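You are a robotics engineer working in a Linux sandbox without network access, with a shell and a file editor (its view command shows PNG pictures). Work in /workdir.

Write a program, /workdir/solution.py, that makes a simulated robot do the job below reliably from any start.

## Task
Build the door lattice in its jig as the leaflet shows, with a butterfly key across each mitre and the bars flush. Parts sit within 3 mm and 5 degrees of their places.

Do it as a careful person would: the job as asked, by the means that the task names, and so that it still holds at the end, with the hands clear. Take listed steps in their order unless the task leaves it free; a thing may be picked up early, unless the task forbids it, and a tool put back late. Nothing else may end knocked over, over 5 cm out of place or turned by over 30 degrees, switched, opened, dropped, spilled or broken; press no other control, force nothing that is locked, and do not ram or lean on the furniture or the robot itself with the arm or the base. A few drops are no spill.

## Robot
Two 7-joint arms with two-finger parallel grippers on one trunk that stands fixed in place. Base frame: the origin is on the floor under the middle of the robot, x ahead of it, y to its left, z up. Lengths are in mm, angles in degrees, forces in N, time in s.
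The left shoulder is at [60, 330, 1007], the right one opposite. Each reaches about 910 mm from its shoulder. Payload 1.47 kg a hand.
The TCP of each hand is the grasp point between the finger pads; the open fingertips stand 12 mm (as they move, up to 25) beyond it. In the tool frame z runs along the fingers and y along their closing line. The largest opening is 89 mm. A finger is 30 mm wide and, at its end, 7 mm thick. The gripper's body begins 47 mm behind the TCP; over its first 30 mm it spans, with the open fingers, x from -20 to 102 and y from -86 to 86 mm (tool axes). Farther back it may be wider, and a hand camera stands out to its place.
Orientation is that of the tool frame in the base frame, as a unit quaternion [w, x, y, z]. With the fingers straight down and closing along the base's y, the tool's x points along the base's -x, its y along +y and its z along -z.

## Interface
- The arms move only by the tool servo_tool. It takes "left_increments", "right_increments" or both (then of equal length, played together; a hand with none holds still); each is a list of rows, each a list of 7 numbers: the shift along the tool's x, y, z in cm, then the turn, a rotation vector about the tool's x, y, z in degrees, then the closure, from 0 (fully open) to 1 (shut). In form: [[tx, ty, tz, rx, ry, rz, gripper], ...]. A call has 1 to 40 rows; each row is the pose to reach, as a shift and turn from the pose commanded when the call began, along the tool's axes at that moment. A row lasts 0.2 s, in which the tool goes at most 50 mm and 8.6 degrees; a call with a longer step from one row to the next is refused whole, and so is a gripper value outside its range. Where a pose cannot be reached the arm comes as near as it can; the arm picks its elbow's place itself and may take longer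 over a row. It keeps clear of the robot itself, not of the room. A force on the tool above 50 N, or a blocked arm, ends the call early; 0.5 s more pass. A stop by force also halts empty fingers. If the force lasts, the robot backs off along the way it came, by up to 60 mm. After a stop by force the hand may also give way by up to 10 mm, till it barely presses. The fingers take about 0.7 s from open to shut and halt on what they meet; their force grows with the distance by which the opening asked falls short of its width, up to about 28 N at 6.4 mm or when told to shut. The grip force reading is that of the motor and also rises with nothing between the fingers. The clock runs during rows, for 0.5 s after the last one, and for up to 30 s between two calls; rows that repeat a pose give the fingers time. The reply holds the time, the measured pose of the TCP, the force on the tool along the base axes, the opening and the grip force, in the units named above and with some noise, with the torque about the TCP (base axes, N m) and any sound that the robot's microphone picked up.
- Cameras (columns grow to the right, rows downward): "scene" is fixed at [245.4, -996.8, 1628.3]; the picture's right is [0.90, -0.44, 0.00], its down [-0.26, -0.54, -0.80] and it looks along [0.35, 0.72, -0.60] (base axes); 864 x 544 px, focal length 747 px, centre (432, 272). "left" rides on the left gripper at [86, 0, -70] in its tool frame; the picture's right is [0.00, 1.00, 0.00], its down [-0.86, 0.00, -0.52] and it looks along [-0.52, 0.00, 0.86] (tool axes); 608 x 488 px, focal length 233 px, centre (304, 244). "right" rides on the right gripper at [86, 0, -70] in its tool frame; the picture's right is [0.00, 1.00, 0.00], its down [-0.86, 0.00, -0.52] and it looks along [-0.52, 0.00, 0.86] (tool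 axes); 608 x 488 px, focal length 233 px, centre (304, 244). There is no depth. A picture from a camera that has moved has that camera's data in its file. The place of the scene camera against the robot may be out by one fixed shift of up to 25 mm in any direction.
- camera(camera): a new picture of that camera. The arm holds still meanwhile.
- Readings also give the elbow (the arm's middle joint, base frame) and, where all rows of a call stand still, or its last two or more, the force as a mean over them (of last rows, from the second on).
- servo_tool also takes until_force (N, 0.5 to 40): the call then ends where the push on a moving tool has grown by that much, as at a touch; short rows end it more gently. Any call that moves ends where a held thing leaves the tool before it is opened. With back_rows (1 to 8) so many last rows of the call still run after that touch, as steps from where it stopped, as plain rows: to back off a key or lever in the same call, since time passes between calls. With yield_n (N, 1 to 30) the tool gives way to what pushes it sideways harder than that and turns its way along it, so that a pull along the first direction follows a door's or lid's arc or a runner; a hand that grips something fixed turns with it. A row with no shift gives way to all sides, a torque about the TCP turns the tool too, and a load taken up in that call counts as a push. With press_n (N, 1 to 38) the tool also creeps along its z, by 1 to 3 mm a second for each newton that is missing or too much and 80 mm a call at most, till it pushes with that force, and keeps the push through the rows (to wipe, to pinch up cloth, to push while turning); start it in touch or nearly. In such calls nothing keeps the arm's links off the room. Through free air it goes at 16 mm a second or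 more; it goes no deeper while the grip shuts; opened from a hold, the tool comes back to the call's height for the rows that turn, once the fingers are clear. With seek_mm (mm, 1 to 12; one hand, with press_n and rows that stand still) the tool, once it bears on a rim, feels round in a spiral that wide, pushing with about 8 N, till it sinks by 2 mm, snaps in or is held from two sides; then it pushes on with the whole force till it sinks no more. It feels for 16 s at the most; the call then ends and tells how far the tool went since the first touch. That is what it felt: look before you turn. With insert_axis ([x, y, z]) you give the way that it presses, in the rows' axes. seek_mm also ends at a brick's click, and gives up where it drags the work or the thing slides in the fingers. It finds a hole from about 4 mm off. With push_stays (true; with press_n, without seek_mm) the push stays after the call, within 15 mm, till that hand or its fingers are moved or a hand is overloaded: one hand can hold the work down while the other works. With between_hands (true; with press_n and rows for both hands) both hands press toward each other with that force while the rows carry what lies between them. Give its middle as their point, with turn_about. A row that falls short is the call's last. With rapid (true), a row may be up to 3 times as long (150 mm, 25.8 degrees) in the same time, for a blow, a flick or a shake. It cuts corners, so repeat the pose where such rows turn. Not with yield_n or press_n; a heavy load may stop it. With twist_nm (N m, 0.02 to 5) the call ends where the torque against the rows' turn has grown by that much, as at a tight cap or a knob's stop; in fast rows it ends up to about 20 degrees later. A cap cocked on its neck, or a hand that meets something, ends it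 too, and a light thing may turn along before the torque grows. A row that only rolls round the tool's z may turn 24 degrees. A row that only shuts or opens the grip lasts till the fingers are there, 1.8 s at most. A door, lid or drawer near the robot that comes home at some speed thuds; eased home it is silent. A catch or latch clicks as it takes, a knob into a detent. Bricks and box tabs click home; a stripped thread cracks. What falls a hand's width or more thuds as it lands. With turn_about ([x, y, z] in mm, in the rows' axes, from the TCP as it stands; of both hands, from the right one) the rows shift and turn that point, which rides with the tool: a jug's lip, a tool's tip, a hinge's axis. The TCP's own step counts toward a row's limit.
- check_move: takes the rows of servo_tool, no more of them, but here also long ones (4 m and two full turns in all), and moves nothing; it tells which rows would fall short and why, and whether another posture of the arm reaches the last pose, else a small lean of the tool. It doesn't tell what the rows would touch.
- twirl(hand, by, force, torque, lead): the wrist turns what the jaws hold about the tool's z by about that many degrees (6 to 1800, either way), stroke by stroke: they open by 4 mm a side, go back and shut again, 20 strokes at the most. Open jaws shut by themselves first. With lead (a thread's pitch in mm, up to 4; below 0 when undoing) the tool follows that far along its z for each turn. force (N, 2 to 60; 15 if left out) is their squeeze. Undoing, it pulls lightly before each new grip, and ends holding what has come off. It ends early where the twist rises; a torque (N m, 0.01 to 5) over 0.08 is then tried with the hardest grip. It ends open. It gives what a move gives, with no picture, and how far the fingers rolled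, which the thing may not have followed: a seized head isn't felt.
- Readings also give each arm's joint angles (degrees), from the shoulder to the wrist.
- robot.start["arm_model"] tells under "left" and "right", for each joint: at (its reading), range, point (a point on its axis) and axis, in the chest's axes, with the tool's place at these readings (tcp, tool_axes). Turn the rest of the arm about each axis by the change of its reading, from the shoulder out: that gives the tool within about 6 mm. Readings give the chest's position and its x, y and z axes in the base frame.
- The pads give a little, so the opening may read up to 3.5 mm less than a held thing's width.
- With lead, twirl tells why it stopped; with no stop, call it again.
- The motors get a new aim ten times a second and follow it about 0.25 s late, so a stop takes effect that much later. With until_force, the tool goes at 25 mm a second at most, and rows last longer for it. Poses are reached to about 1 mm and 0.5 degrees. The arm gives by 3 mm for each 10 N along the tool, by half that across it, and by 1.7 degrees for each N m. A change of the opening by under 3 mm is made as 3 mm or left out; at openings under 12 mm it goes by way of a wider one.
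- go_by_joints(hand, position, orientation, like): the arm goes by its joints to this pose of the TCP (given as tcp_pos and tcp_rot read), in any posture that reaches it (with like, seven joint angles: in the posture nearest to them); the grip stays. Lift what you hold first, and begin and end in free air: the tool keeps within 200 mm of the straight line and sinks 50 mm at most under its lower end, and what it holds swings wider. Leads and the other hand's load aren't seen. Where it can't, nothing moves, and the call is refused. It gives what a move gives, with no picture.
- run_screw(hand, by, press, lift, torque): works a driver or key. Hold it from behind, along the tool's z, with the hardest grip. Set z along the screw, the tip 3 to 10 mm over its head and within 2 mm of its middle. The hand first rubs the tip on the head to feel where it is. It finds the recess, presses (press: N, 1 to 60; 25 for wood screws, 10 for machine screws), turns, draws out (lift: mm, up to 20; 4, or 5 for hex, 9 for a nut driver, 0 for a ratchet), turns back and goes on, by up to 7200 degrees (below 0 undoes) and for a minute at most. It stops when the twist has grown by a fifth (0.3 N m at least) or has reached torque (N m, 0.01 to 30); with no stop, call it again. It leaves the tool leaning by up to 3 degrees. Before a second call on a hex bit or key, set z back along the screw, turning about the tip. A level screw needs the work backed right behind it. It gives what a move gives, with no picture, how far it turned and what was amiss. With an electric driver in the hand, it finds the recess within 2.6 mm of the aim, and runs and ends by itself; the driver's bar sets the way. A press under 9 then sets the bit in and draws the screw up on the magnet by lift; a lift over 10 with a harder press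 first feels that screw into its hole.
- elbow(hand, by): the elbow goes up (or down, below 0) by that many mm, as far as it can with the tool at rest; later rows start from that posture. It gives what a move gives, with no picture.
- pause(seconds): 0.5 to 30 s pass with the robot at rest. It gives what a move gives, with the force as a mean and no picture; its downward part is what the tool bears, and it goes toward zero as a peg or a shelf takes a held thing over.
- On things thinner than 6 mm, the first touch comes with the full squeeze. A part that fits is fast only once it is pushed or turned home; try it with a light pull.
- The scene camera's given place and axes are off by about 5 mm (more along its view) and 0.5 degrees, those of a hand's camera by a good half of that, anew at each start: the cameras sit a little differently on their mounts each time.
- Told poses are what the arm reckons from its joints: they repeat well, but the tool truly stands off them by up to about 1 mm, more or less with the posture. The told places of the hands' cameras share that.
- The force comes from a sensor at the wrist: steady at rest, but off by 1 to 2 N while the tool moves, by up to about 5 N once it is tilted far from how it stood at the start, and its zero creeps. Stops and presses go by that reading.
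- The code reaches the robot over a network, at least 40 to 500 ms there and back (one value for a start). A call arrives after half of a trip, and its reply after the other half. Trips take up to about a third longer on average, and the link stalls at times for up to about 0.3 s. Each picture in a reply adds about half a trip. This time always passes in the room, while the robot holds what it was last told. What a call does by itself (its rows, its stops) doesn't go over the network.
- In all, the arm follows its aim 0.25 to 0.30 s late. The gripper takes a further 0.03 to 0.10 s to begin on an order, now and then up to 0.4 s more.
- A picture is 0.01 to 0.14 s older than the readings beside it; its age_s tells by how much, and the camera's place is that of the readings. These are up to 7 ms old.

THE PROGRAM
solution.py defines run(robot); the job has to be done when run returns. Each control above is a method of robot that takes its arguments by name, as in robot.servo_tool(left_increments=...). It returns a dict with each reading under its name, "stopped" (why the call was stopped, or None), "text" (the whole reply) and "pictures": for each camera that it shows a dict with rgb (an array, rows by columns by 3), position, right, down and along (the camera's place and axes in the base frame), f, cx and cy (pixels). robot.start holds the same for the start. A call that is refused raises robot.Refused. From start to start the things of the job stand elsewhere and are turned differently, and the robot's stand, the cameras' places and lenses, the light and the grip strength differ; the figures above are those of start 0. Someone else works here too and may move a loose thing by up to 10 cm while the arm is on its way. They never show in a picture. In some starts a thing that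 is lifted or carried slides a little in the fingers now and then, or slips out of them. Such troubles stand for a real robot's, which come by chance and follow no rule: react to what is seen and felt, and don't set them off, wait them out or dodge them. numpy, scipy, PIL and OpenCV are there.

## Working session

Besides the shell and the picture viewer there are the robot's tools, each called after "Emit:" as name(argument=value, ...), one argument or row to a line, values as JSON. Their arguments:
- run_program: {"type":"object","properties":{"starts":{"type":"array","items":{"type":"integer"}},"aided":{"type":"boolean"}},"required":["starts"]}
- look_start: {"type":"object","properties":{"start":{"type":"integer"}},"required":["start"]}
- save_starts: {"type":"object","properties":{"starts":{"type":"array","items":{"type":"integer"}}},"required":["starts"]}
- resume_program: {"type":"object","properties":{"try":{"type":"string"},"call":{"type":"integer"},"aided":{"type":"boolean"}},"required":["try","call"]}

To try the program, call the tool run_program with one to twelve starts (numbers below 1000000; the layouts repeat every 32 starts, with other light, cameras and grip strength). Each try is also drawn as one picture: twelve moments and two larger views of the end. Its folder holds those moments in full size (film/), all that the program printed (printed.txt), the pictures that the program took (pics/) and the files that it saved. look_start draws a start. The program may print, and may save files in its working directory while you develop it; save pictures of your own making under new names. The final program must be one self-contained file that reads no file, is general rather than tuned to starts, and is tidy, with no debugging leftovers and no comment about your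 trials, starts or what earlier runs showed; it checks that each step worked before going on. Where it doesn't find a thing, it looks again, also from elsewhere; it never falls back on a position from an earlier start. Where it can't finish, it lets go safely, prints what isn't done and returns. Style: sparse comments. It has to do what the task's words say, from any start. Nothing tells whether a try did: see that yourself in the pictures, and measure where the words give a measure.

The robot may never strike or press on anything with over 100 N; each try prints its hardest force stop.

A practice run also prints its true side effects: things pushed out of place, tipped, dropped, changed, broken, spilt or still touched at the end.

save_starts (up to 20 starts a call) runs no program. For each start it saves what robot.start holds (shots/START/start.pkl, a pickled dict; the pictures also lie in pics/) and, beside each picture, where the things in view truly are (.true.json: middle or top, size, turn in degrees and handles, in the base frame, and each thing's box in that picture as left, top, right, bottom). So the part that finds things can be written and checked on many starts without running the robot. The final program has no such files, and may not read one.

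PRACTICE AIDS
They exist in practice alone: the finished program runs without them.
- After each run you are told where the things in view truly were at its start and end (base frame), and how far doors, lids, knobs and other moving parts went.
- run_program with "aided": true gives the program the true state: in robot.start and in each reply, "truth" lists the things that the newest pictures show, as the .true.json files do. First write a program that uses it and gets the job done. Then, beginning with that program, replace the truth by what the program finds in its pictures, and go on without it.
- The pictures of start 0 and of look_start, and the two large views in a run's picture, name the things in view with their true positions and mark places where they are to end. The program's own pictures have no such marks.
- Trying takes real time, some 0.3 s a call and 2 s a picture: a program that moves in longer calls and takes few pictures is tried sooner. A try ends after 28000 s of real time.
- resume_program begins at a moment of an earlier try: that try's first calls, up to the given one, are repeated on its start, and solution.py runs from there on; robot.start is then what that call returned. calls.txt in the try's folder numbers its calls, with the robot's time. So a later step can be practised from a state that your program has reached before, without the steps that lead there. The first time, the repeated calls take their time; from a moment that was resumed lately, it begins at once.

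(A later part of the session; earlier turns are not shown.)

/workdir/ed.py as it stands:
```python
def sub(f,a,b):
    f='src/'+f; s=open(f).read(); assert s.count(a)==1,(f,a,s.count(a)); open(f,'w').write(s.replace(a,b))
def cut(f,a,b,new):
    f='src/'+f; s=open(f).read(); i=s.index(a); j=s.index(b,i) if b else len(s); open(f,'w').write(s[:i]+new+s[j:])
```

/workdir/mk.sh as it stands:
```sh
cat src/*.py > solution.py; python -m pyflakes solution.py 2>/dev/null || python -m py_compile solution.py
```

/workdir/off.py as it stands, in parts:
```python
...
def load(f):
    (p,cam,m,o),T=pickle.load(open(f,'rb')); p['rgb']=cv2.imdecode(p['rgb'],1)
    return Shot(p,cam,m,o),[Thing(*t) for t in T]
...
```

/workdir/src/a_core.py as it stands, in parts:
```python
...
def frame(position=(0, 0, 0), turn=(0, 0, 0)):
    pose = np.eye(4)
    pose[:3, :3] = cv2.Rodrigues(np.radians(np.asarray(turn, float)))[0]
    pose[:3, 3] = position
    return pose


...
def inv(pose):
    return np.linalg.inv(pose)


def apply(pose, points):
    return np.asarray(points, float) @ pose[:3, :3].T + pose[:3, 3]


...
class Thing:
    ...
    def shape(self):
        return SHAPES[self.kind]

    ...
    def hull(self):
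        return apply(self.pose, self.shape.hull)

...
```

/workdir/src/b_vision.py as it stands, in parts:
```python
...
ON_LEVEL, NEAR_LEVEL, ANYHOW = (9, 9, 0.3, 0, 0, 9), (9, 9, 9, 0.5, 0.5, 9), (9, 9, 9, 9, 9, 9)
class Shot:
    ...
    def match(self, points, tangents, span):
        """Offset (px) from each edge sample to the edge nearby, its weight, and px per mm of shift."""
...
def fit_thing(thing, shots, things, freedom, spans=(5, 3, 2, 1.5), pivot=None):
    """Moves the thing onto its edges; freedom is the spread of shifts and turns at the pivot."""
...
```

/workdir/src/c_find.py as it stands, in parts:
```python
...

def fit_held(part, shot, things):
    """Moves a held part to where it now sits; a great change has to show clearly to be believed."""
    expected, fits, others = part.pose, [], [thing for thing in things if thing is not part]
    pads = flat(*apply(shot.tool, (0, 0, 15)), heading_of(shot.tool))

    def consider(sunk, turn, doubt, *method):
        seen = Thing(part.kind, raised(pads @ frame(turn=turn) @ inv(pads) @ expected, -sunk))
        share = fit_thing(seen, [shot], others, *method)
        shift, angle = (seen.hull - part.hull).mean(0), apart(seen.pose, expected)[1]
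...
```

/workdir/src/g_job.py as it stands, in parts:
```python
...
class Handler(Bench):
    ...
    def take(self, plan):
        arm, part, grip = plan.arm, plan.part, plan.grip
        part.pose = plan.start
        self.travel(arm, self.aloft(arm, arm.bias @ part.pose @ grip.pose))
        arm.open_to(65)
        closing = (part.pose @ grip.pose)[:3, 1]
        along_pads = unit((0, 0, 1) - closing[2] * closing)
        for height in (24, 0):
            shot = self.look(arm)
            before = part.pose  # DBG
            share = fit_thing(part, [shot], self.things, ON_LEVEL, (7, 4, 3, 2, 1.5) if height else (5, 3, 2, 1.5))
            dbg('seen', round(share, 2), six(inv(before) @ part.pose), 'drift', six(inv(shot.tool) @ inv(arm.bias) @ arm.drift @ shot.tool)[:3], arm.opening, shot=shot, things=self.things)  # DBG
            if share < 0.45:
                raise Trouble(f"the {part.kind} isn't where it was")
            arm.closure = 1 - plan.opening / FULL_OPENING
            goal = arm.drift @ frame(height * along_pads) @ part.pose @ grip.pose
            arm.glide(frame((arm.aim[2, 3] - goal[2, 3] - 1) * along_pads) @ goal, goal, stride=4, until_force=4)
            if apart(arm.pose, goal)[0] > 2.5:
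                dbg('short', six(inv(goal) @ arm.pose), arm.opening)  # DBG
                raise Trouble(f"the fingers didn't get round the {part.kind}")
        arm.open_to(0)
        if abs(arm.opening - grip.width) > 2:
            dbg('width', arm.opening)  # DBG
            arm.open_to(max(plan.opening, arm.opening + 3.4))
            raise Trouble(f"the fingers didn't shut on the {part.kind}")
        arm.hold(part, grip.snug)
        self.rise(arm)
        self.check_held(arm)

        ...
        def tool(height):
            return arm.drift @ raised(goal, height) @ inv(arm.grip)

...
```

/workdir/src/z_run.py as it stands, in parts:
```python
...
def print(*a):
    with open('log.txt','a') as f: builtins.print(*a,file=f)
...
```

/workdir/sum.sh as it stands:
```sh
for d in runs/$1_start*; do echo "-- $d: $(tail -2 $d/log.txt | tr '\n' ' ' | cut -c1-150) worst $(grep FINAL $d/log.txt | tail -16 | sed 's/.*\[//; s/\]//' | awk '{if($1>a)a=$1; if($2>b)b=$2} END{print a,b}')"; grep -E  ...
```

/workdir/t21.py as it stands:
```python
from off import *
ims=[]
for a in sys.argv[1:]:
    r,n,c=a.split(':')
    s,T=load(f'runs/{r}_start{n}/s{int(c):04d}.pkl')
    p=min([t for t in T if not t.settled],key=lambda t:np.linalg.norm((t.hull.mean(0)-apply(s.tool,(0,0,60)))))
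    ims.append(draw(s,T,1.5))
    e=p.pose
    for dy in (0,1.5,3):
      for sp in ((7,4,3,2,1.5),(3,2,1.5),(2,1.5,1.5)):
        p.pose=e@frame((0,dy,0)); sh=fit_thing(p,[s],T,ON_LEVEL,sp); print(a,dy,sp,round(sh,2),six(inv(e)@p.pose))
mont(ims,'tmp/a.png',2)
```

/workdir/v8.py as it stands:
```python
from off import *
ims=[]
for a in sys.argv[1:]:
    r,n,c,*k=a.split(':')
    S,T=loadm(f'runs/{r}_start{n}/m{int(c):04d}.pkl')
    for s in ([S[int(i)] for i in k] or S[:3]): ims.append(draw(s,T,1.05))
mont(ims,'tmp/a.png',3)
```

```bash
cd /workdir; cat > tmp/e.py <<'E'
from ed import *
sub('c_find.py','''def fit_held(part, shot, things):''','''def fit_lying(part, shot, things):
    """Moves a part on its level to where it lies; edges are sought farther off only if need be."""
    fits = []
    for spans in ((3, 2, 1.5), (5, 3, 2, 1.5), (8, 4, 3, 2, 1.5)):
        seen = Thing(part.kind, part.pose)
        fits.append((fit_thing(seen, [shot], [t for t in things if t is not part], ON_LEVEL, spans), seen.pose))
        if fits[-1][0] > 0.97:
            break
    share, part.pose = max(fits, key=lambda fit: fit[0])
    return share


def fit_held(part, shot, things):''')
sub('g_job.py','''            share = fit_thing(part, [shot], self.things, ON_LEVEL, (7, 4, 3, 2, 1.5) if height else (5, 3, 2, 1.5))
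''','''            share = fit_lying(part, shot, self.things)
''')
E
PYTHONPATH=. python tmp/e.py; cat > t22.py <<'E'
from off import *
import re
n=0
for f in sorted(glob.glob('runs/030_start*/log.txt'))[int(sys.argv[1])::2]:
    for l in open(f):
        m=re.match(r'(\d+) seen ([\d.]+) \[(.*?)\]',l)
        if not m: continue
        s,T=load(f[:-7]+f's{int(m[1]):04d}.pkl'); d=np.array(m[3].split(),float)
        p=min([t for t in T if not t.settled],key=lambda t:np.abs(apply(inv(s.tool),t.hull.mean(0)))[1]+.2*np.linalg.norm((t.hull.mean(0)-s.tool[:3,3])[:2]))
        e=p.pose; p.pose=e@inv(frame(d[:3],d[3:])); sh=fit_lying(p,s,T); n+=1
        g=np.abs(p.hull-apply(e,p.shape.hull)).max()
        if g>.35 or sh<float(m[2])-.04: print(f[5:-8],m[1],p.kind,m[2],round(sh,2),round(g,2),d)
print(n)
E
export OMP_NUM_THREADS=1; python t22.py 0 & python t22.py 1; wait
```

```text
030_start103 202 key 0.15 0.2 2.95 [ 2.13  0.22 -0.   -0.    0.   -3.32]
030_start95 555 upper bar 1.0 1.0 1.27 [-2.27 -0.16 -0.02 -0.   -0.   -0.04]
030_start99 135 rail 0.18 0.21 0.7 [ 0.74 -0.09 -0.01 -0.    0.    0.16]
214
030_start102 192 rail 0.1 0.53 1.7 [-0.58  0.72  0.03  0.    0.   -0.  ]
030_start92 222 rail 0.03 1.0 1.52 [ 0.11 -1.78 -0.2   0.   -0.   -0.  ]
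030_start92 238 rail 0.16 1.0 1.69 [-0.01 -1.46 -0.09  0.   -0.    0.04]
030_start92 255 rail 0.07 1.0 1.65 [ 0.47 -1.52 -0.13  0.   -0.   -0.02]
030_start94 143 rail 0.99 1.0 0.52 [-0.08  0.17 -0.06  0.   -0.   -0.06]
030_start94 145 rail 1.0 0.0 0.28 [ 0.14 -0.1   0.08 -0.   -0.   -0.03]
211
```

```bash
cd /workdir; cat > tmp/e.py <<'E'
from ed import *
cut('c_find.py','def fit_lying','def fit_held','''def fit_lying(part, shot, things, reach):
    """Moves a part on its level to where it lies; a narrow search follows if a wide one catches wrong edges."""
    fits, others = [], [thing for thing in things if thing is not part]
    for spans in ((reach, (reach + 1) / 2, 3, 2, 1.5), (3, 2, 1.5)):
        seen = Thing(part.kind, part.pose)
        fits.append((fit_thing(seen, [shot], others, ON_LEVEL, spans), seen.pose))
        if fits[-1][0] > 0.9:
            break
    share, part.pose = max(fits, key=lambda fit: fit[0])
    return share


''')
sub('g_job.py','''fit_lying(part, shot, self.things)
''','''fit_lying(part, shot, self.things, 7 if height else 5)
''')
E
PYTHONPATH=. python tmp/e.py; sed -i 's/fit_lying(p,s,T)/fit_lying(p,s,T,7 if s.opening>60 else 5)/' t22.py
export OMP_NUM_THREADS=1; python t22.py 0 & python t22.py 1; wait; python t21.py 030:94:145
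```

```text
030_start103 202 key 0.15 0.2 2.95 [ 2.13  0.22 -0.   -0.    0.   -3.32]
030_start95 242 key 0.06 0.06 3.15 [-0.57  2.01 -0.   -0.   -0.    0.53]
030_start99 135 rail 0.18 0.21 0.61 [ 0.74 -0.09 -0.01 -0.    0.    0.16]
214
030_start102 192 rail 0.1 0.53 1.7 [-0.58  0.72  0.03  0.    0.   -0.  ]
030_start92 222 rail 0.03 1.0 1.52 [ 0.11 -1.78 -0.2   0.   -0.   -0.  ]
030_start92 238 rail 0.16 1.0 1.69 [-0.01 -1.46 -0.09  0.   -0.    0.04]
030_start92 255 rail 0.07 1.0 1.65 [ 0.47 -1.52 -0.13  0.   -0.   -0.02]
030_start94 143 rail 0.99 1.0 0.54 [-0.08  0.17 -0.06  0.   -0.   -0.06]
030_start94 145 rail 1.0 0.0 0.29 [ 0.14 -0.1   0.08 -0.   -0.   -0.03]
211
030:94:145 0 (7, 4, 3, 2, 1.5) 1.0 [ 0.01  0.    0.02 -0.   -0.   -0.  ]
030:94:145 0 (3, 2, 1.5) 1.0 [ 0.01  0.    0.02 -0.   -0.   -0.  ]
030:94:145 0 (2, 1.5, 1.5) 1.0 [ 0.01  0.    0.02 -0.   -0.   -0.  ]
030:94:145 1.5 (7, 4, 3, 2, 1.5) 1.0 [ 0.01  0.    0.02 -0.   -0.   -0.  ]
030:94:145 1.5 (3, 2, 1.5) 1.0 [ 0.01  0.    0.02 -0.   -0.   -0.  ]
030:94:145 1.5 (2, 1.5, 1.5) 1.0 [ 0.    0.    0.02 -0.   -0.   -0.  ]
030:94:145 3 (7, 4, 3, 2, 1.5) 1.0 [ 0.01  0.    0.02 -0.   -0.   -0.  ]
030:94:145 3 (3, 2, 1.5) 0.49 [ 2.21  4.   -0.07 -0.   -0.    0.47]
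030:94:145 3 (2, 1.5, 1.5) 0.45 [-0.22  3.97 -0.06 -0.    0.    0.1 ]
```

View /workdir/tmp/a.png

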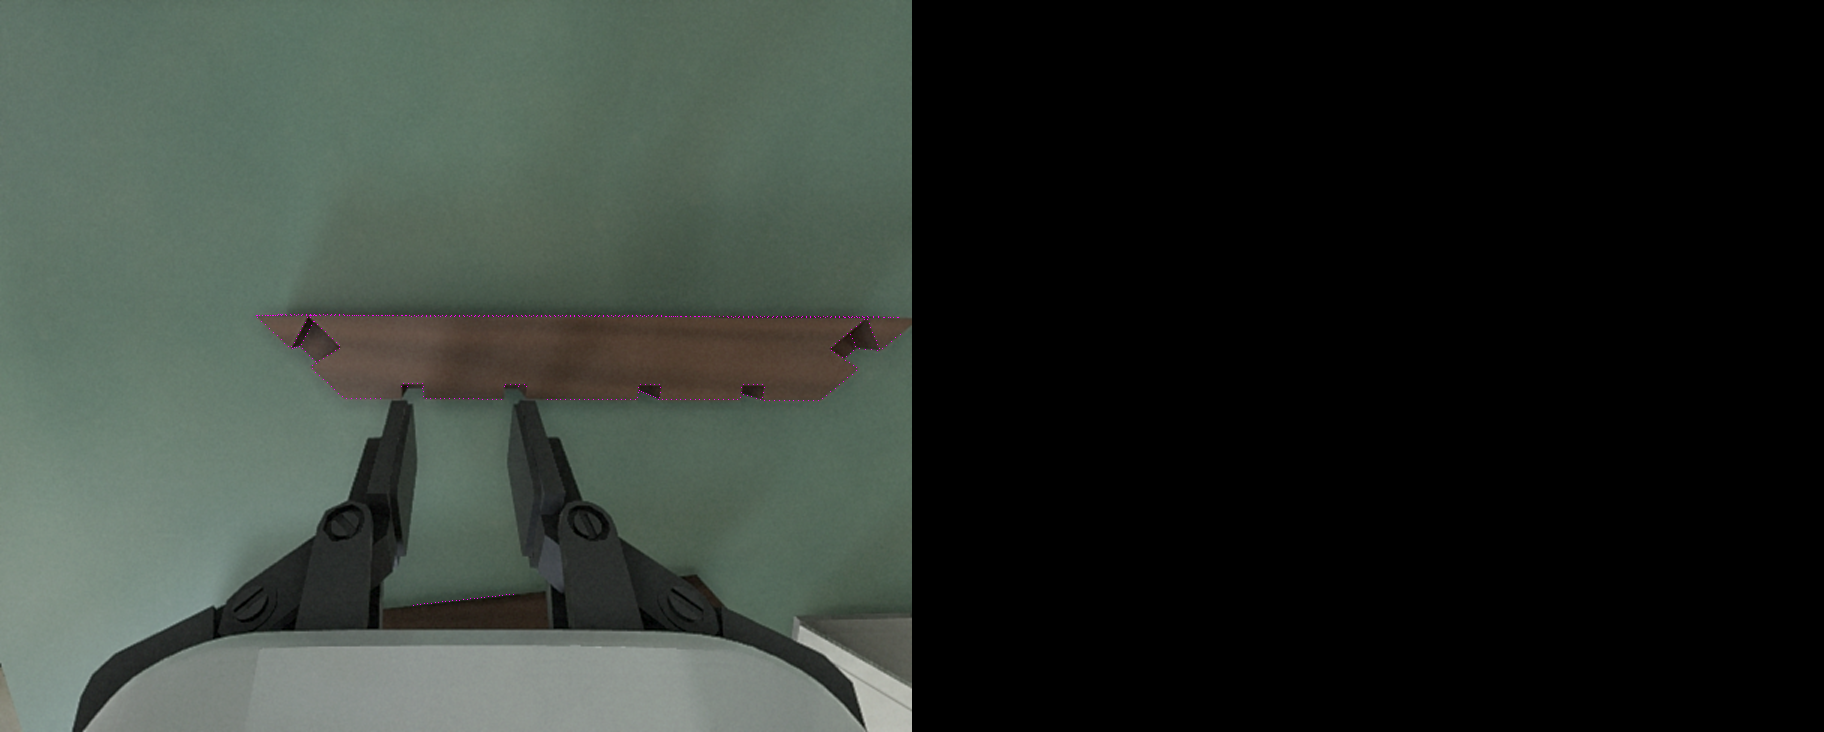

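```bash
cd /workdir; sh mk.sh; grep -c INJECT solution.py; wc -l solution.py
```

```text
0
1851 solution.py
```

Emit:
run_program(
  starts=[104,105,106,107,108,109,110,111,112,113,114,115],
)

```text
start 104: the program ran to its end; ended at 816 s after 507 calls; force stops 0; side effects: none; picture: runs/031_start104/film.png
truly, at the start (base frame, mm): 
truly, at the end (base frame, mm): butterfly key middle [562.0, -80.0, 770.0], turned -45.0 degrees; mitred side middle [671.0, -79.0, 759.0], turned 0.0 degrees; butterfly key middle [780.0, -79.0, 770.0], turned -135.0 degrees; mitred side middle [780.0, 30.0, 759.0], turned 90.0 degrees; mitred side middle [562.0, 30.0, 759.0], turned -90.0 degrees; lattice bar middle [737.0, 30.0, 761.0], turned -90.0 degrees; lattice bar middle [605.0, 30.0, 761.0], turned 90.0 degrees; lattice bar middle [645.0, 30.0, 761.0], turned 90.0 degrees; lattice bar middle [697.0, 30.0, 761.0], turned 90.0 degrees; red door board middle [551.0, 670.0, 767.0], turned -90.0 degrees; red door board middle [595.0, 670.0, 767.0], turned -90.0 degrees; white door board middle [639.0, 670.0, 767.0], turned -90.0 degrees; red door board middle [683.0, 670.0, 767.0], turned -90.0 degrees; red door board middle [727.0, 670.0, 767.0], turned -90.0 degrees

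start 105: the program ran to its end; ended at 762 s after 548 calls; force stops 0; side effects: none; picture: runs/031_start105/film.png
truly, at the start (base frame, mm): 
truly, at the end (base frame, mm): mitred side middle [621.0, 189.0, 759.0], turned 180.0 degrees; butterfly key middle [730.0, 189.0, 770.0], turned -45.0 degrees; mitred side middle [512.0, 80.0, 759.0], turned -90.0 degrees; butterfly key middle [512.0, 189.0, 770.0], turned 45.0 degrees; mitred side middle [730.0, 80.0, 759.0], turned 90.0 degrees; butterfly key middle [730.0, -29.0, 770.0], turned -135.0 degrees; mitred side middle [621.0, -29.0, 759.0], turned 0.0 degrees; butterfly key middle [512.0, -29.0, 770.0], turned 135.0 degrees; lattice bar middle [555.0, 80.0, 761.0], turned -90.0 degrees; lattice bar middle [687.0, 80.0, 761.0], turned -90.0 degrees; lattice bar middle [595.0, 80.0, 761.0], turned 90.0 degrees; lattice bar middle [647.0, 80.0, 761.0], turned 90.0 degrees; lattice bar middle [621.0, 14.0, 761.0], turned 0.0 degrees; lattice bar middle [621.0, 54.0, 761.0], turned 0.0 degrees; lattice bar middle [621.0, 106.0, 761.0], turned 0.0 degrees; lattice bar middle [621.0, 146.0, 761.0], turned 0.0 degrees

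start 106: the program ran to its end; ended at 782 s after 508 calls; force stops 0; side effects: none; picture: runs/031_start106/film.png
truly, at the start (base frame, mm): 
truly, at the end (base frame, mm): mitred side middle [780.0, 80.0, 759.0], turned 90.0 degrees; butterfly key middle [780.0, 189.0, 770.0], turned -45.0 degrees; mitred side middle [562.0, 79.0, 759.0], turned -90.0 degrees; butterfly key middle [781.0, -29.0, 770.0], turned 45.0 degrees; mitred side middle [671.0, -29.0, 759.0], turned 0.0 degrees; butterfly key middle [562.0, 189.0, 770.0], turned 45.0 degrees; mitred side middle [671.0, 189.0, 759.0], turned 180.0 degrees; butterfly key middle [562.0, -29.0, 770.0], turned 135.0 degrees; lattice bar middle [737.0, 80.0, 761.0], turned -90.0 degrees; lattice bar middle [697.0, 80.0, 761.0], turned -90.0 degrees; lattice bar middle [605.0, 79.0, 761.0], turned 90.0 degrees; lattice bar middle [645.0, 79.0, 761.0], turned 90.0 degrees; lattice bar middle [671.0, 146.0, 761.0], turned 0.0 degrees; lattice bar middle [671.0, 14.0, 761.0], turned 0.0 degrees; lattice bar middle [672.0, 54.0, 761.0], turned 0.0 degrees; lattice bar middle [671.0, 106.0, 761.0], turned 0.0 degrees

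start 107: the program ran to its end; ended at 1317 s after 703 calls; force stops 0; side effects: none; picture: runs/031_start107/film.png
truly, at the start (base frame, mm): 
truly, at the end (base frame, mm):

start 108: the program ran to its end; ended at 744 s after 538 calls; force stops 0; side effects: none; picture: runs/031_start108/film.png
truly, at the start (base frame, mm): 
truly, at the end (base frame, mm): mitred side middle [730.0, 30.0, 759.0], turned 90.0 degrees; butterfly key middle [730.0, -79.0, 770.0], turned 45.0 degrees; mitred side middle [621.0, -79.0, 759.0], turned 0.0 degrees; butterfly key middle [730.0, 139.0, 770.0], turned -44.0 degrees; mitred side middle [621.0, 139.0, 759.0], turned -180.0 degrees; butterfly key middle [512.0, -79.0, 770.0], turned -45.0 degrees; mitred side middle [512.0, 30.0, 759.0], turned -90.0 degrees; butterfly key middle [512.0, 139.0, 770.0], turned 44.0 degrees; lattice bar middle [555.0, 30.0, 761.0], turned 90.0 degrees; lattice bar middle [595.0, 30.0, 761.0], turned 90.0 degrees; lattice bar middle [647.0, 30.0, 761.0], turned 90.0 degrees; lattice bar middle [687.0, 30.0, 761.0], turned 90.0 degrees; lattice bar middle [622.0, 56.0, 761.0], turned 0.0 degrees; lattice bar middle [622.0, 96.0, 761.0], turned 0.0 degrees; lattice bar middle [621.0, 4.0, 761.0], turned 0.0 degrees; lattice bar middle [621.0, -36.0, 761.0], turned 0.0 degrees

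start 109: the program ran to its end; ended at 1331 s after 658 calls; force stops 0; side effects: none; picture: runs/031_start109/film.png
truly, at the start (base frame, mm): 
truly, at the end (base frame, mm):

start 110: the program ran to its end; ended at 896 s after 538 calls; force stops 0; side effects: none; picture: runs/031_start110/film.png
truly, at the start (base frame, mm): 
truly, at the end (base frame, mm): mitred side middle [780.0, -70.0, 759.0], turned 90.0 degrees; mitred side middle [671.0, -179.0, 759.0], turned 0.0 degrees; butterfly key middle [780.0, 40.0, 770.0], turned 135.0 degrees; mitred side middle [671.0, 39.0, 759.0], turned 180.0 degrees; butterfly key middle [780.0, -179.0, 770.0], turned 45.0 degrees; mitred side middle [562.0, -70.0, 759.0], turned -90.0 degrees; butterfly key middle [562.0, 40.0, 770.0], turned 45.0 degrees; lattice bar middle [698.0, -70.0, 761.0], turned 90.0 degrees; lattice bar middle [738.0, -70.0, 761.0], turned 90.0 degrees; lattice bar middle [672.0, -3.0, 761.0], turned 0.0 degrees; lattice bar middle [672.0, -43.0, 761.0], turned 0.0 degrees; lattice bar middle [672.0, -96.0, 761.0], turned 0.0 degrees; lattice bar middle [672.0, -135.0, 761.0], turned 0.0 degrees; red door board middle [551.0, 570.0, 767.0], turned -90.0 degrees; red door board middle [595.0, 570.0, 767.0], turned -90.0 degrees; white door board middle [639.0, 570.0, 767.0], turned -90.0 degrees

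start 111: the program ran to its end; ended at 723 s after 508 calls; force stops 0; side effects: none; picture: runs/031_start111/film.png
truly, at the start (base frame, mm): 
truly, at the end (base frame, mm): mitred side middle [571.0, 89.0, 759.0], turned 180.0 degrees; butterfly key middle [462.0, 89.0, 770.0], turned -136.0 degrees; mitred side middle [462.0, -20.0, 759.0], turned -90.0 degrees; butterfly key middle [462.0, -129.0, 770.0], turned 135.0 degrees; mitred side middle [571.0, -129.0, 759.0], turned 0.0 degrees; butterfly key middle [681.0, 89.0, 770.0], turned -45.0 degrees; mitred side middle [680.0, -20.0, 759.0], turned 90.0 degrees; butterfly key middle [680.0, -129.0, 770.0], turned -135.0 degrees; lattice bar middle [505.0, -20.0, 761.0], turned -90.0 degrees; lattice bar middle [637.0, -20.0, 761.0], turned 90.0 degrees; lattice bar middle [597.0, -20.0, 761.0], turned 90.0 degrees; lattice bar middle [545.0, -20.0, 761.0], turned 90.0 degrees; lattice bar middle [571.0, -86.0, 761.0], turned 0.0 degrees; lattice bar middle [571.0, -46.0, 761.0], turned 0.0 degrees; lattice bar middle [571.0, 6.0, 761.0], turned 0.0 degrees; lattice bar middle [572.0, 46.0, 761.0], turned 0.0 degrees

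start 112: the program ran to its end; ended at 746 s after 536 calls; force stops 0; side effects: none; picture: runs/031_start112/film.png
truly, at the start (base frame, mm): 
truly, at the end (base frame, mm): mitred side middle [721.0, 139.0, 759.0], turned 180.0 degrees; butterfly key middle [830.0, -80.0, 770.0], turned 45.0 degrees; mitred side middle [612.0, 30.0, 759.0], turned -90.0 degrees; butterfly key middle [612.0, 139.0, 770.0], turned 45.0 degrees; mitred side middle [830.0, 30.0, 759.0], turned 90.0 degrees; butterfly key middle [830.0, 139.0, 770.0], turned -44.0 degrees; mitred side middle [721.0, -79.0, 759.0], turned 0.0 degrees; butterfly key middle [612.0, -80.0, 770.0], turned 135.0 degrees; lattice bar middle [787.0, 30.0, 761.0], turned -90.0 degrees; lattice bar middle [747.0, 30.0, 761.0], turned 90.0 degrees; lattice bar middle [655.0, 30.0, 761.0], turned 90.0 degrees; lattice bar middle [695.0, 30.0, 761.0], turned 90.0 degrees; lattice bar middle [722.0, -36.0, 761.0], turned 0.0 degrees; lattice bar middle [721.0, 56.0, 761.0], turned 0.0 degrees; lattice bar middle [721.0, 4.0, 761.0], turned 0.0 degrees; lattice bar middle [721.0, 96.0, 761.0], turned 0.0 degrees

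start 113: the program ran to its end; ended at 1122 s after 634 calls; force stops 0; side effects: none; picture: runs/031_start113/film.png
truly, at the start (base frame, mm): 
truly, at the end (base frame, mm): mitred side middle [562.0, 130.0, 759.0], turned -90.0 degrees; butterfly key middle [780.0, 20.0, 770.0], turned -135.0 degrees; mitred side middle [671.0, 21.0, 759.0], turned 0.0 degrees; butterfly key middle [780.0, 239.0, 770.0], turned -45.0 degrees; mitred side middle [780.0, 129.0, 759.0], turned 90.0 degrees; butterfly key middle [561.0, 21.0, 770.0], turned -45.0 degrees; mitred side middle [671.0, 239.0, 759.0], turned 180.0 degrees; butterfly key middle [562.0, 239.0, 770.0], turned -135.0 degrees; lattice bar middle [737.0, 130.0, 761.0], turned -90.0 degrees; lattice bar middle [697.0, 130.0, 761.0], turned -90.0 degrees; lattice bar middle [605.0, 130.0, 761.0], turned 90.0 degrees; lattice bar middle [645.0, 130.0, 761.0], turned 90.0 degrees; lattice bar middle [671.0, 156.0, 761.0], turned 0.0 degrees; lattice bar middle [671.0, 64.0, 761.0], turned 0.0 degrees; lattice bar middle [671.0, 104.0, 761.0], turned 0.0 degrees; lattice bar middle [671.0, 196.0, 761.0], turned 180.0 degrees

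start 114: the program ran to its end; ended at 1105 s after 662 calls; force stops 0; side effects: none; picture: runs/031_start114/film.png
truly, at the start (base frame, mm): 
truly, at the end (base frame, mm): mitred side middle [721.0, 139.0, 759.0], turned 180.0 degrees; butterfly key middle [612.0, 139.0, 770.0], turned 45.0 degrees; mitred side middle [721.0, -79.0, 759.0], turned 0.0 degrees; butterfly key middle [612.0, -79.0, 770.0], turned 134.0 degrees; mitred side middle [830.0, 30.0, 759.0], turned 90.0 degrees; butterfly key middle [830.0, -79.0, 770.0], turned -135.0 degrees; mitred side middle [612.0, 30.0, 759.0], turned -90.0 degrees; butterfly key middle [830.0, 139.0, 770.0], turned -45.0 degrees; lattice bar middle [787.0, 30.0, 761.0], turned -90.0 degrees; lattice bar middle [655.0, 30.0, 761.0], turned 90.0 degrees; lattice bar middle [747.0, 30.0, 761.0], turned -90.0 degrees; lattice bar middle [695.0, 30.0, 761.0], turned 90.0 degrees; lattice bar middle [721.0, -36.0, 761.0], turned 0.0 degrees; lattice bar middle [721.0, 56.0, 761.0], turned 0.0 degrees; lattice bar middle [721.0, 4.0, 761.0], turned 0.0 degrees; lattice bar middle [721.0, 96.0, 761.0], turned 0.0 degrees

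start 115: the program ran to its end; ended at 796 s after 542 calls; force stops 0; side effects: none; picture: runs/031_start115/film.png
truly, at the start (base frame, mm): 
truly, at the end (base frame, mm): mitred side middle [671.0, 89.0, 759.0], turned 180.0 degrees; butterfly key middle [562.0, 89.0, 770.0], turned -135.0 degrees; mitred side middle [671.0, -129.0, 759.0], turned 0.0 degrees; butterfly key middle [562.0, -129.0, 770.0], turned -45.0 degrees; mitred side middle [780.0, -21.0, 759.0], turned 90.0 degrees; butterfly key middle [781.0, 88.0, 770.0], turned 135.0 degrees; mitred side middle [562.0, -20.0, 759.0], turned -90.0 degrees; butterfly key middle [780.0, -130.0, 770.0], turned -135.0 degrees; lattice bar middle [738.0, -21.0, 761.0], turned 90.0 degrees; lattice bar middle [606.0, -20.0, 761.0], turned 90.0 degrees; lattice bar middle [646.0, -20.0, 761.0], turned 90.0 degrees; lattice bar middle [698.0, -20.0, 761.0], turned 90.0 degrees; lattice bar middle [671.0, 46.0, 761.0], turned 0.0 degrees; lattice bar middle [671.0, 6.0, 761.0], turned 0.0 degrees; lattice bar middle [672.0, -46.0, 761.0], turned 0.0 degrees; lattice bar middle [672.0, -87.0, 761.0], turned 0.0 degrees
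```

```bash
cd /workdir; sh sum.sh 031 110 12
```

```text
-- runs/031_start104: The lattice is built. END 507 816.1  worst 1.03 0.5
267   WIDE 1.0 [ 0.14  1.49 -0.96  8.29  0.12  0.11]
-- runs/031_start105: The lattice is built. END 548 761.9  worst 1.53 1.01
92 STOP stopped in row 5 (left hand): the held thing left the tool; the commanded pose is now the measured one
92 TROUBLE the rail slipped out of the fingers
116 STOP stopped in row 5 (left hand): the held thing left the tool; the commanded pose is now the measured on
116 TROUBLE the rail slipped out of the fingers
293   WIDE 0.95 [ 0.14  0.3  -1.22  2.67  0.08 -0.27]
319   WIDE 1.0 [ 0.82  1.65 -1.16  8.12  0.98 -0.31]
383   WIDE 1.0 [-0.04  0.33 -2.19  0.    0.   -0.22]
404   WIDE 1.0 [ 0.07  0.32 -2.67  0.    0.   -0.03]
-- runs/031_start106: The lattice is built. END 508 781.5  worst 1.11 0.59
259   WIDE 0.96 [-0.34 -0.07 -1.26 -0.   -0.   -0.06]
386   WIDE 1.0 [ 0.23  0.19 -1.5  -0.   -0.   -0.04]
-- runs/031_start107: The lattice is built. END 703 1316.5  worst 1.44 1.09
116   WIDE 0.99 [-0.01  0.02 -5.1  -0.    0.   -0.04]
195   WIDE 0.93 [-0.13 -0.16 -1.05  0.    0.    0.35]
373 STOP stopped in row 7 (right hand): the held thing left the tool; the commanded pose is now the measured o
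373 TROUBLE the lower bar slipped out of the fingers
387 anyhow lower bar 1.0 [ 644.11 -208.06  748.76   58.84    0.04    0.17]
392 drag [-120.     -0.34    0.  ]
394 TROUBLE the lower bar had to be dragged clear
408 anyhow lower bar 1.0 [ 643.38 -207.95  748.75   -0.05   88.75 -156.4 ]
413 drag [-120.     -0.34   -0.  ]
415 TROUBLE the lower bar had to be dragged clear
429 anyhow lower bar 0.99 [ 643.04 -207.99  749.08   -0.15   88.44 -156.61]
434 drag [-120.     -0.37   -0.  ]
-- runs/031_start108: The lattice is built. END 538 743.5  worst 1.2 0.65
217 pressed -3.431961177433891
238 TROUBLE the key isn't where it was
-- runs/031_start109: Not done: lower bar 4, upper bar 1, upper bar 2, upper bar 3, upper bar 4. END 658 1330.5  worst 0.84 0.32
328 STOP stopped in row 5 (left hand): the held thing left the tool; the commanded pose is now the measured on
328 TROUBLE the lower bar slipped out of the fingers
339 anyhow lower bar 0.61 [ 696.05 -156.04  757.32 -120.75   -0.04   -0.12]
354 anyhow lower bar 0.0 [ 696.4  -140.01  746.26   80.06    0.03   -0.07]
386 anyhow lower bar 1.0 [ 696.37 -140.68  747.78    0.05  -88.32  156.77]
433 drag [-120.      0.08    0.  ]
435 TROUBLE the lower bar had to be dragged clear
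448 anyhow lower bar 0.99 [ 694.33 -140.16  747.92   -0.02  -92.02  154.68]
453 drag [-120.      0.05    0.  ]
455 TROUBLE the lower bar had to be dragged clear
468 anyhow lower bar 1.0 [ 693.92 -140.16  748.21    0.08  -92.11  154.6 ]
473 drag [-120.      0.02    0.  ]
-- runs/031_start110: The lattice is built. END 538 895.5  worst 1.18 0.34
178 STOP stopped in row 8 (left hand): the held thing left the tool; the commanded pose is now the measured on
178 TROUBLE the rail slipped out of the fingers
-- runs/031_start111: The lattice is built. END 508 723.1  worst 1.19 0.92
376   WIDE 1.0 [ 0.26 -0.06 -1.08 -0.   -0.    0.13]
-- runs/031_start112: The lattice is built. END 536 746.1  worst 1.06 0.89
122   WIDE 1.0 [-0.13  0.01 -2.68 -0.    0.    0.04]
278   WIDE 0.89 [-0.15  0.19 -0.77  2.85 -0.65  0.22]
409   WIDE 0.84 [ 0.14 -0.25 -7.94 -0.    0.   -0.1 ]
-- runs/031_start113: The lattice is built. END 634 1121.5  worst 1.16 0.96
151 STOP stopped (left hand): the held thing left the tool; the commanded pose is now the measured one
151 TROUBLE the rail slipped out of the fingers
163 anyhow rail 1.0 [686.73 322.22 749.43  -8.92  -4.17 135.2 ]
215 STOP stopped (left hand): the held thing left the tool; the commanded pose is now the measured one
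215 TROUBLE the rail slipped out of the fingers
228 anyhow rail 0.98 [680.79 335.72 744.79  -2.13   1.83 113.52]
530   WIDE 1.0 [-0.16  0.19 -8.41  0.   -0.    0.32]
-- runs/031_start114: The lattice is built. END 662 1104.4  worst 1.54 0.85
98 STOP stopped (left hand): the held thing left the tool; the commanded pose is now the measured one
98 TROUBLE the rail slipped out of the fingers
313 STOP stopped (right hand): the held thing left the tool; the commanded pose is now the measured one
313 TROUBLE the key slipped out of the fingers
327 anyhow key 1.0 [ 499.11 -159.34  746.79  -72.6    61.34  -59.61]
351   WIDE 1.0 [ 0.01 -0.21  0.45 -3.39 -0.51 -0.13]
449 STOP stopped (right hand): the held thing left the tool; the commanded pose is now the measured one
449 TROUBLE the lower bar slipped out of the fingers
460 anyhow lower bar 1.0 [ 737.97 -139.2   756.48   95.09   12.52   13.67]
-- runs/031_start115: The lattice is built. END 542 796.2  worst 1.17 0.72
294   WIDE 0.88 [-0.12  0.19 -0.43  3.89 -0.15 -0.11]
317   WIDE 1.0 [ 0.06  0.27 -0.63  2.58  0.04 -0.09]
396   WIDE 1.0 [ 0.21 -0.39 -2.65  0.   -0.   -0.22]
```

View /workdir/runs/031_start107/film.png

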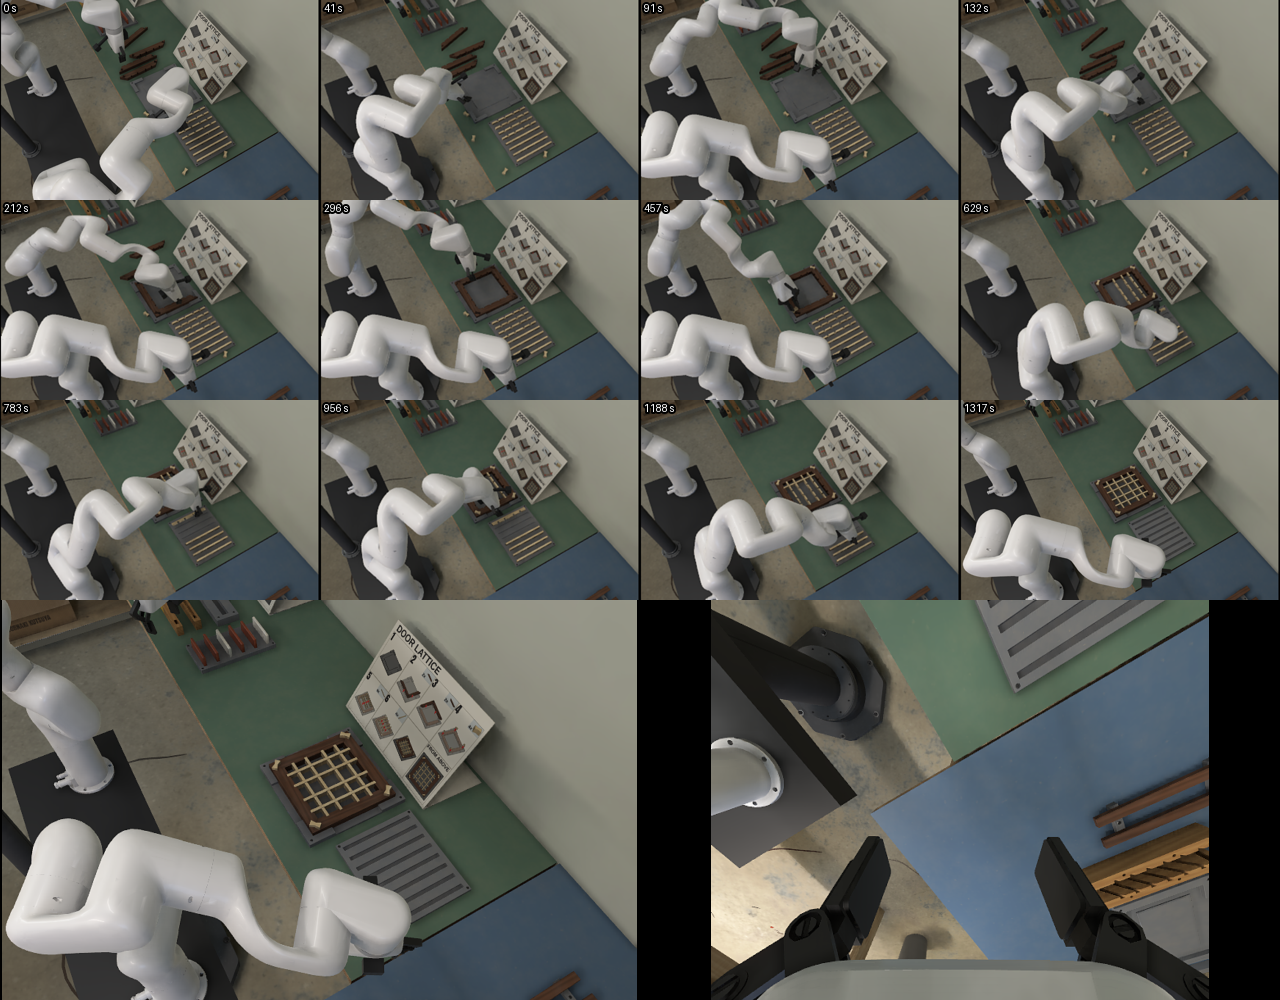

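```bash
cd /workdir; sed -n '/^328 STOP/,$p' runs/031_start109/log.txt | grep -v FINAL | cut -c1-150 | head -70; echo; sed -n '/^373 STOP/,/upper bar 1/p' runs/031_start107/log.txt | grep -v FINAL | cut -c1-170 | head -50; ls runs/031_start109/m*; python v8.py 031:109:448 031:107:408
```

```text
328 STOP stopped in row 5 (left hand): the held thing left the tool; the commanded pose is now the measured one
328 TROUBLE the lower bar slipped out of the fingers
339 inspect [ 695.59 -145.16  754.84]
339 anyhow lower bar 0.61 [ 696.05 -156.04  757.32 -120.75   -0.04   -0.12]
354 inspect [ 696.05 -156.04  754.84]
354 anyhow lower bar 0.0 [ 696.4  -140.01  746.26   80.06    0.03   -0.07]
386 tour
386 anyhow lower bar 1.0 [ 696.37 -140.68  747.78    0.05  -88.32  156.77]
386 == lower bar right (array([-6.5,  0. ,  6.8]), 0, 30, 8, array([0., 0., 0.])) 16.6 4.3 [ 695.27 -209.    744.62    0.      0.      0.01] [696.38  
389 seen 1.0 [ 0.12  0.07 -0.1  -0.    0.   -0.02] drift [ 0.14 -0.07 -0.11] 64.5
391 seen 1.0 [ 0.03  0.01 -0.04 -0.    0.   -0.02] drift [ 0.15  0.21 -0.25] 16.5
395 shot
395 held 1.0 slip [ 0.1   0.14 -0.    0.    0.    0.12] w 8.0
399 shot
399 held 0.95 slip [ 0.06  0.31  0.   -0.    0.   -0.14] w 8.0
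401 shot
401 held 0.95 slip [ 0.03 -0.05 -0.    0.   -0.    0.04] w 8.0
403    caught -0.62 [0.08 0.15] [-0.2  0.1  2.8]
403   insert -0.62 [ 0.2  -0.35 -0.62 -0.39 -0.07 -0.18] [-0.2  0.1  2.8]
404   open 8.0 12.0 [0.5 0.3 0. ]
408 measured 1.0
408 OFFSETS 0.78 0.23 [ 0.59 -0.37 -0.48 -0.39 -0.39 -0.08]
408 ##### lower bar 3
408 == lower bar right (array([-7.7,  0. , 11.5]), 0, 20, 8, array([0., 0., 0.])) 21 4.2 [692.48 -88.05 739.69  -0.     0.    -0.62] [644.38  79.99 75
412 seen 1.0 [ 0.29  0.13 -0.07  0.   -0.   -0.01] drift [ 0.17  0.04 -0.26] 64.8
414 seen 1.0 [-0.11 -0.14 -0.04 -0.    0.    0.04] drift [ 0.05 -0.09 -0.29] 21.2
418 shot
418 held 0.94 slip [ 0.52  0.13  0.   -0.    0.    0.22] w 8.0
421 shot
421 held 1.0 slip [ 0.04  0.22 -0.   -0.   -0.   -0.11] w 8.0
423 shot
423 held 1.0 slip [-0.    0.02 -0.   -0.   -0.   -0.03] w 8.0
425    caught -0.7 [ 0.29 -0.24] [-0.5 -0.3  2.8]
425   insert -0.7 [-0.09 -0.36 -0.69 -0.11 -0.22 -0.04] [-0.5 -0.3  2.8]
426   open 8.0 12.0 [0.3 0.4 0.1]
430 measured 1.0
430 OFFSETS 0.6 0.02 [-0.03 -0.5  -0.24 -0.43 -0.14 -0.06]
430 ##### lower bar 4
433 drag [-120.      0.08    0.  ]
435 TROUBLE the lower bar had to be dragged clear
448 inspect [ 576.37 -140.59  754.84]
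448 anyhow lower bar 0.99 [ 694.33 -140.16  747.92   -0.02  -92.02  154.68]
453 drag [-120.      0.05    0.  ]
455 TROUBLE the lower bar had to be dragged clear
468 inspect [ 574.33 -140.11  754.84]
468 anyhow lower bar 1.0 [ 693.92 -140.16  748.21    0.08  -92.11  154.6 ]
473 drag [-120.      0.02    0.  ]
475 TROUBLE the lower bar had to be dragged clear
489 inspect [ 573.92 -140.13  754.84]
489 anyhow lower bar 1.0 [ 694.28 -139.77  748.78   -0.05  -98.75  150.47]
494 drag [-120.      0.08    0.  ]
496 TROUBLE the lower bar had to be dragged clear
510 inspect [ 574.28 -139.69  754.84]
510 anyhow lower bar 1.0 [ 694.3  -140.3   747.65   -0.06  -89.7   156.05]
515 drag [-120.      0.05    0.  ]
517 TROUBLE the lower bar had to be dragged clear
529 inspect [ 574.3  -140.25  754.84]
529 anyhow lower bar 0.99 [ 694.19 -139.78  748.93    0.    -98.95  150.33]
534 drag [-120.      0.04    0.  ]
536 TROUBLE the lower bar had to be dragged clear
549 inspect [ 574.19 -139.74  754.84]
549 anyhow lower bar 1.0 [ 694.2  -140.02  748.29   -0.    -94.26  153.33]
554 drag [-120.      0.03    0.  ]
556 TROUBLE the lower bar had to be dragged clear
569 inspect [ 574.2  -139.99  754.84]
569 anyhow lower bar 1.0 [ 694.27 -139.76  748.68   -0.09  -98.68  150.53]
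574 drag [-120.      0.08    0.  ]
576 TROUBLE the lower bar had to be dragged clear
589 inspect [ 574.27 -139.68  754.84]
589 anyhow lower bar 0.99 [ 693.98 -139.7   749.24    0.07 -101.23  148.8 ]

373 STOP stopped in row 7 (right hand): the held thing left the tool; the commanded pose is now the measured one
373 TROUBLE the lower bar slipped out of the fingers
387 inspect [ 645.51 -212.23  755.36]
387 anyhow lower bar 1.0 [ 644.11 -208.06  748.76   58.84    0.04    0.17]
392 drag [-120.     -0.34    0.  ]
394 TROUBLE the lower bar had to be dragged clear
408 inspect [ 524.11 -208.4   755.36]
408 anyhow lower bar 1.0 [ 643.38 -207.95  748.75   -0.05   88.75 -156.4 ]
413 drag [-120.     -0.34   -0.  ]
415 TROUBLE the lower bar had to be dragged clear
429 inspect [ 523.38 -208.29  755.36]
429 anyhow lower bar 0.99 [ 643.04 -207.99  749.08   -0.15   88.44 -156.61]
434 drag [-120.     -0.37   -0.  ]
436 TROUBLE the lower bar had to be dragged clear
450 inspect [ 523.04 -208.36  755.36]
450 anyhow lower bar 1.0 [ 643.45 -207.39  749.81   -0.02   97.65 -151.  ]
455 drag [-120.     -0.32   -0.  ]
457 TROUBLE the lower bar had to be dragged clear
471 inspect [ 523.45 -207.71  755.36]
471 anyhow lower bar 1.0 [ 643.66 -207.82  748.96   -0.08   90.4  -155.47]
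476 drag [19.33 -5.12  0.  ]
478 TROUBLE the lower bar had to be dragged clear
492 inspect [ 663.   -212.94  755.36]
492 anyhow lower bar 1.0 [ 643.97 -206.9   752.48   80.64    0.1     0.15]
492 == lower bar right (array([-50.7,   0. ,   4. ]), 0, 20, np.float64(17.799999999999997), array([90.,  0.,  0.])) 22.4 12.7 [ 643.97 -206.9   752.48   80.64    0.1    
496 seen 1.0 [ 0.18 -0.06 -0.06  0.    0.02  0.  ] drift [-0.13 -0.1  -0.25] 64.9
498 seen 1.0 [ 0.04 -0.12  0.06  0.    0.02  0.  ] drift [-0.15  0.06 -0.18] 22.1
502 shot
502 held 1.0 slip [-0.21  0.02 -0.15 -0.    0.33  0.05] w 18.1
510 offered 0.86 [-0.51 -0.43 -0.79 -0.01  0.07  0.11]
512 passed 8.0 [ 0.2  0.3 -0.2]
521 shot
521 held 0.86 slip [ 0.34  0.28 -1.43 -0.    0.    0.32] w 8.0
521   WIDE 1.0 [ 0.34  0.28 -1.43 -0.    0.    0.32]
523   open 8.0 12.0 [0.1 0.2 0. ]
524 == lower bar left (array([-12. ,   0. ,   6.8]), 0, 20, 8, array([0., 0., 0.])) 16.6 2.1 [449.81 -95.07 740.36  -0.    -0.   -90.  ] [553.59 -19.75 752.36   0.     0.
527 seen 1.0 [-0.    0.52 -0.08 -0.   -0.   -0.11] drift [-0.53  0.4   0.45] 65.1
529 seen 1.0 [-0.06 -0.35  0.12 -0.    0.    0.07] drift [-0.63  0.19  0.67] 16.4
533 shot
533 held 0.89 slip [ 0.28 -0.52 -0.    0.   -0.    0.1 ] w 8.0
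535 shot
535 held 1.0 slip [-0.03 -0.04 -0.    0.   -0.    0.07] w 8.0
537 shot
537 held 0.93 slip [ 0.06  0.1  -0.   -0.    0.   -0.05] w 8.0
539    caught -1.17 [0.82 0.32] [-0.1  0.2  3.1]
539   insert -1.17 [-0.3   0.8  -1.16 -0.   -0.04 -0.11] [-0.1  0.2  3.1]
540   open 8.0 12.4 [0.4 0.  0. ]
544 measured 1.0
544 OFFSETS 0.71 0.08 [ 0.05 -0.51 -0.19 -0.33  0.14 -0.12]
544 ##### review
runs/031_start109/m0083.pkl
runs/031_start109/m0110.pkl
runs/031_start109/m0132.pkl
runs/031_start109/m0152.pkl
runs/031_start109/m0172.pkl
runs/031_start109/m0184.pkl
runs/031_start109/m0207.pkl
runs/031_start109/m0231.pkl
runs/031_start109/m0254.pkl
runs/031_start109/m0277.pkl
runs/031_start109/m0287.pkl
runs/031_start109/m0317.pkl
runs/031_start109/m0339.pkl
runs/031_start109/m0354.pkl
runs/031_start109/m0386.pkl
runs/031_start109/m0408.pkl
runs/031_start109/m0430.pkl
runs/031_start109/m0448.pkl
runs/031_start109/m0468.pkl
runs/031_start109/m0489.pkl
runs/031_start109/m0510.pkl
runs/031_start109/m0529.pkl
runs/031_start109/m0549.pkl
runs/031_start109/m0569.pkl
runs/031_start109/m0589.pkl
runs/031_start109/m0609.pkl
runs/031_start109/m0629.pkl
runs/031_start109/m0647.pkl
```

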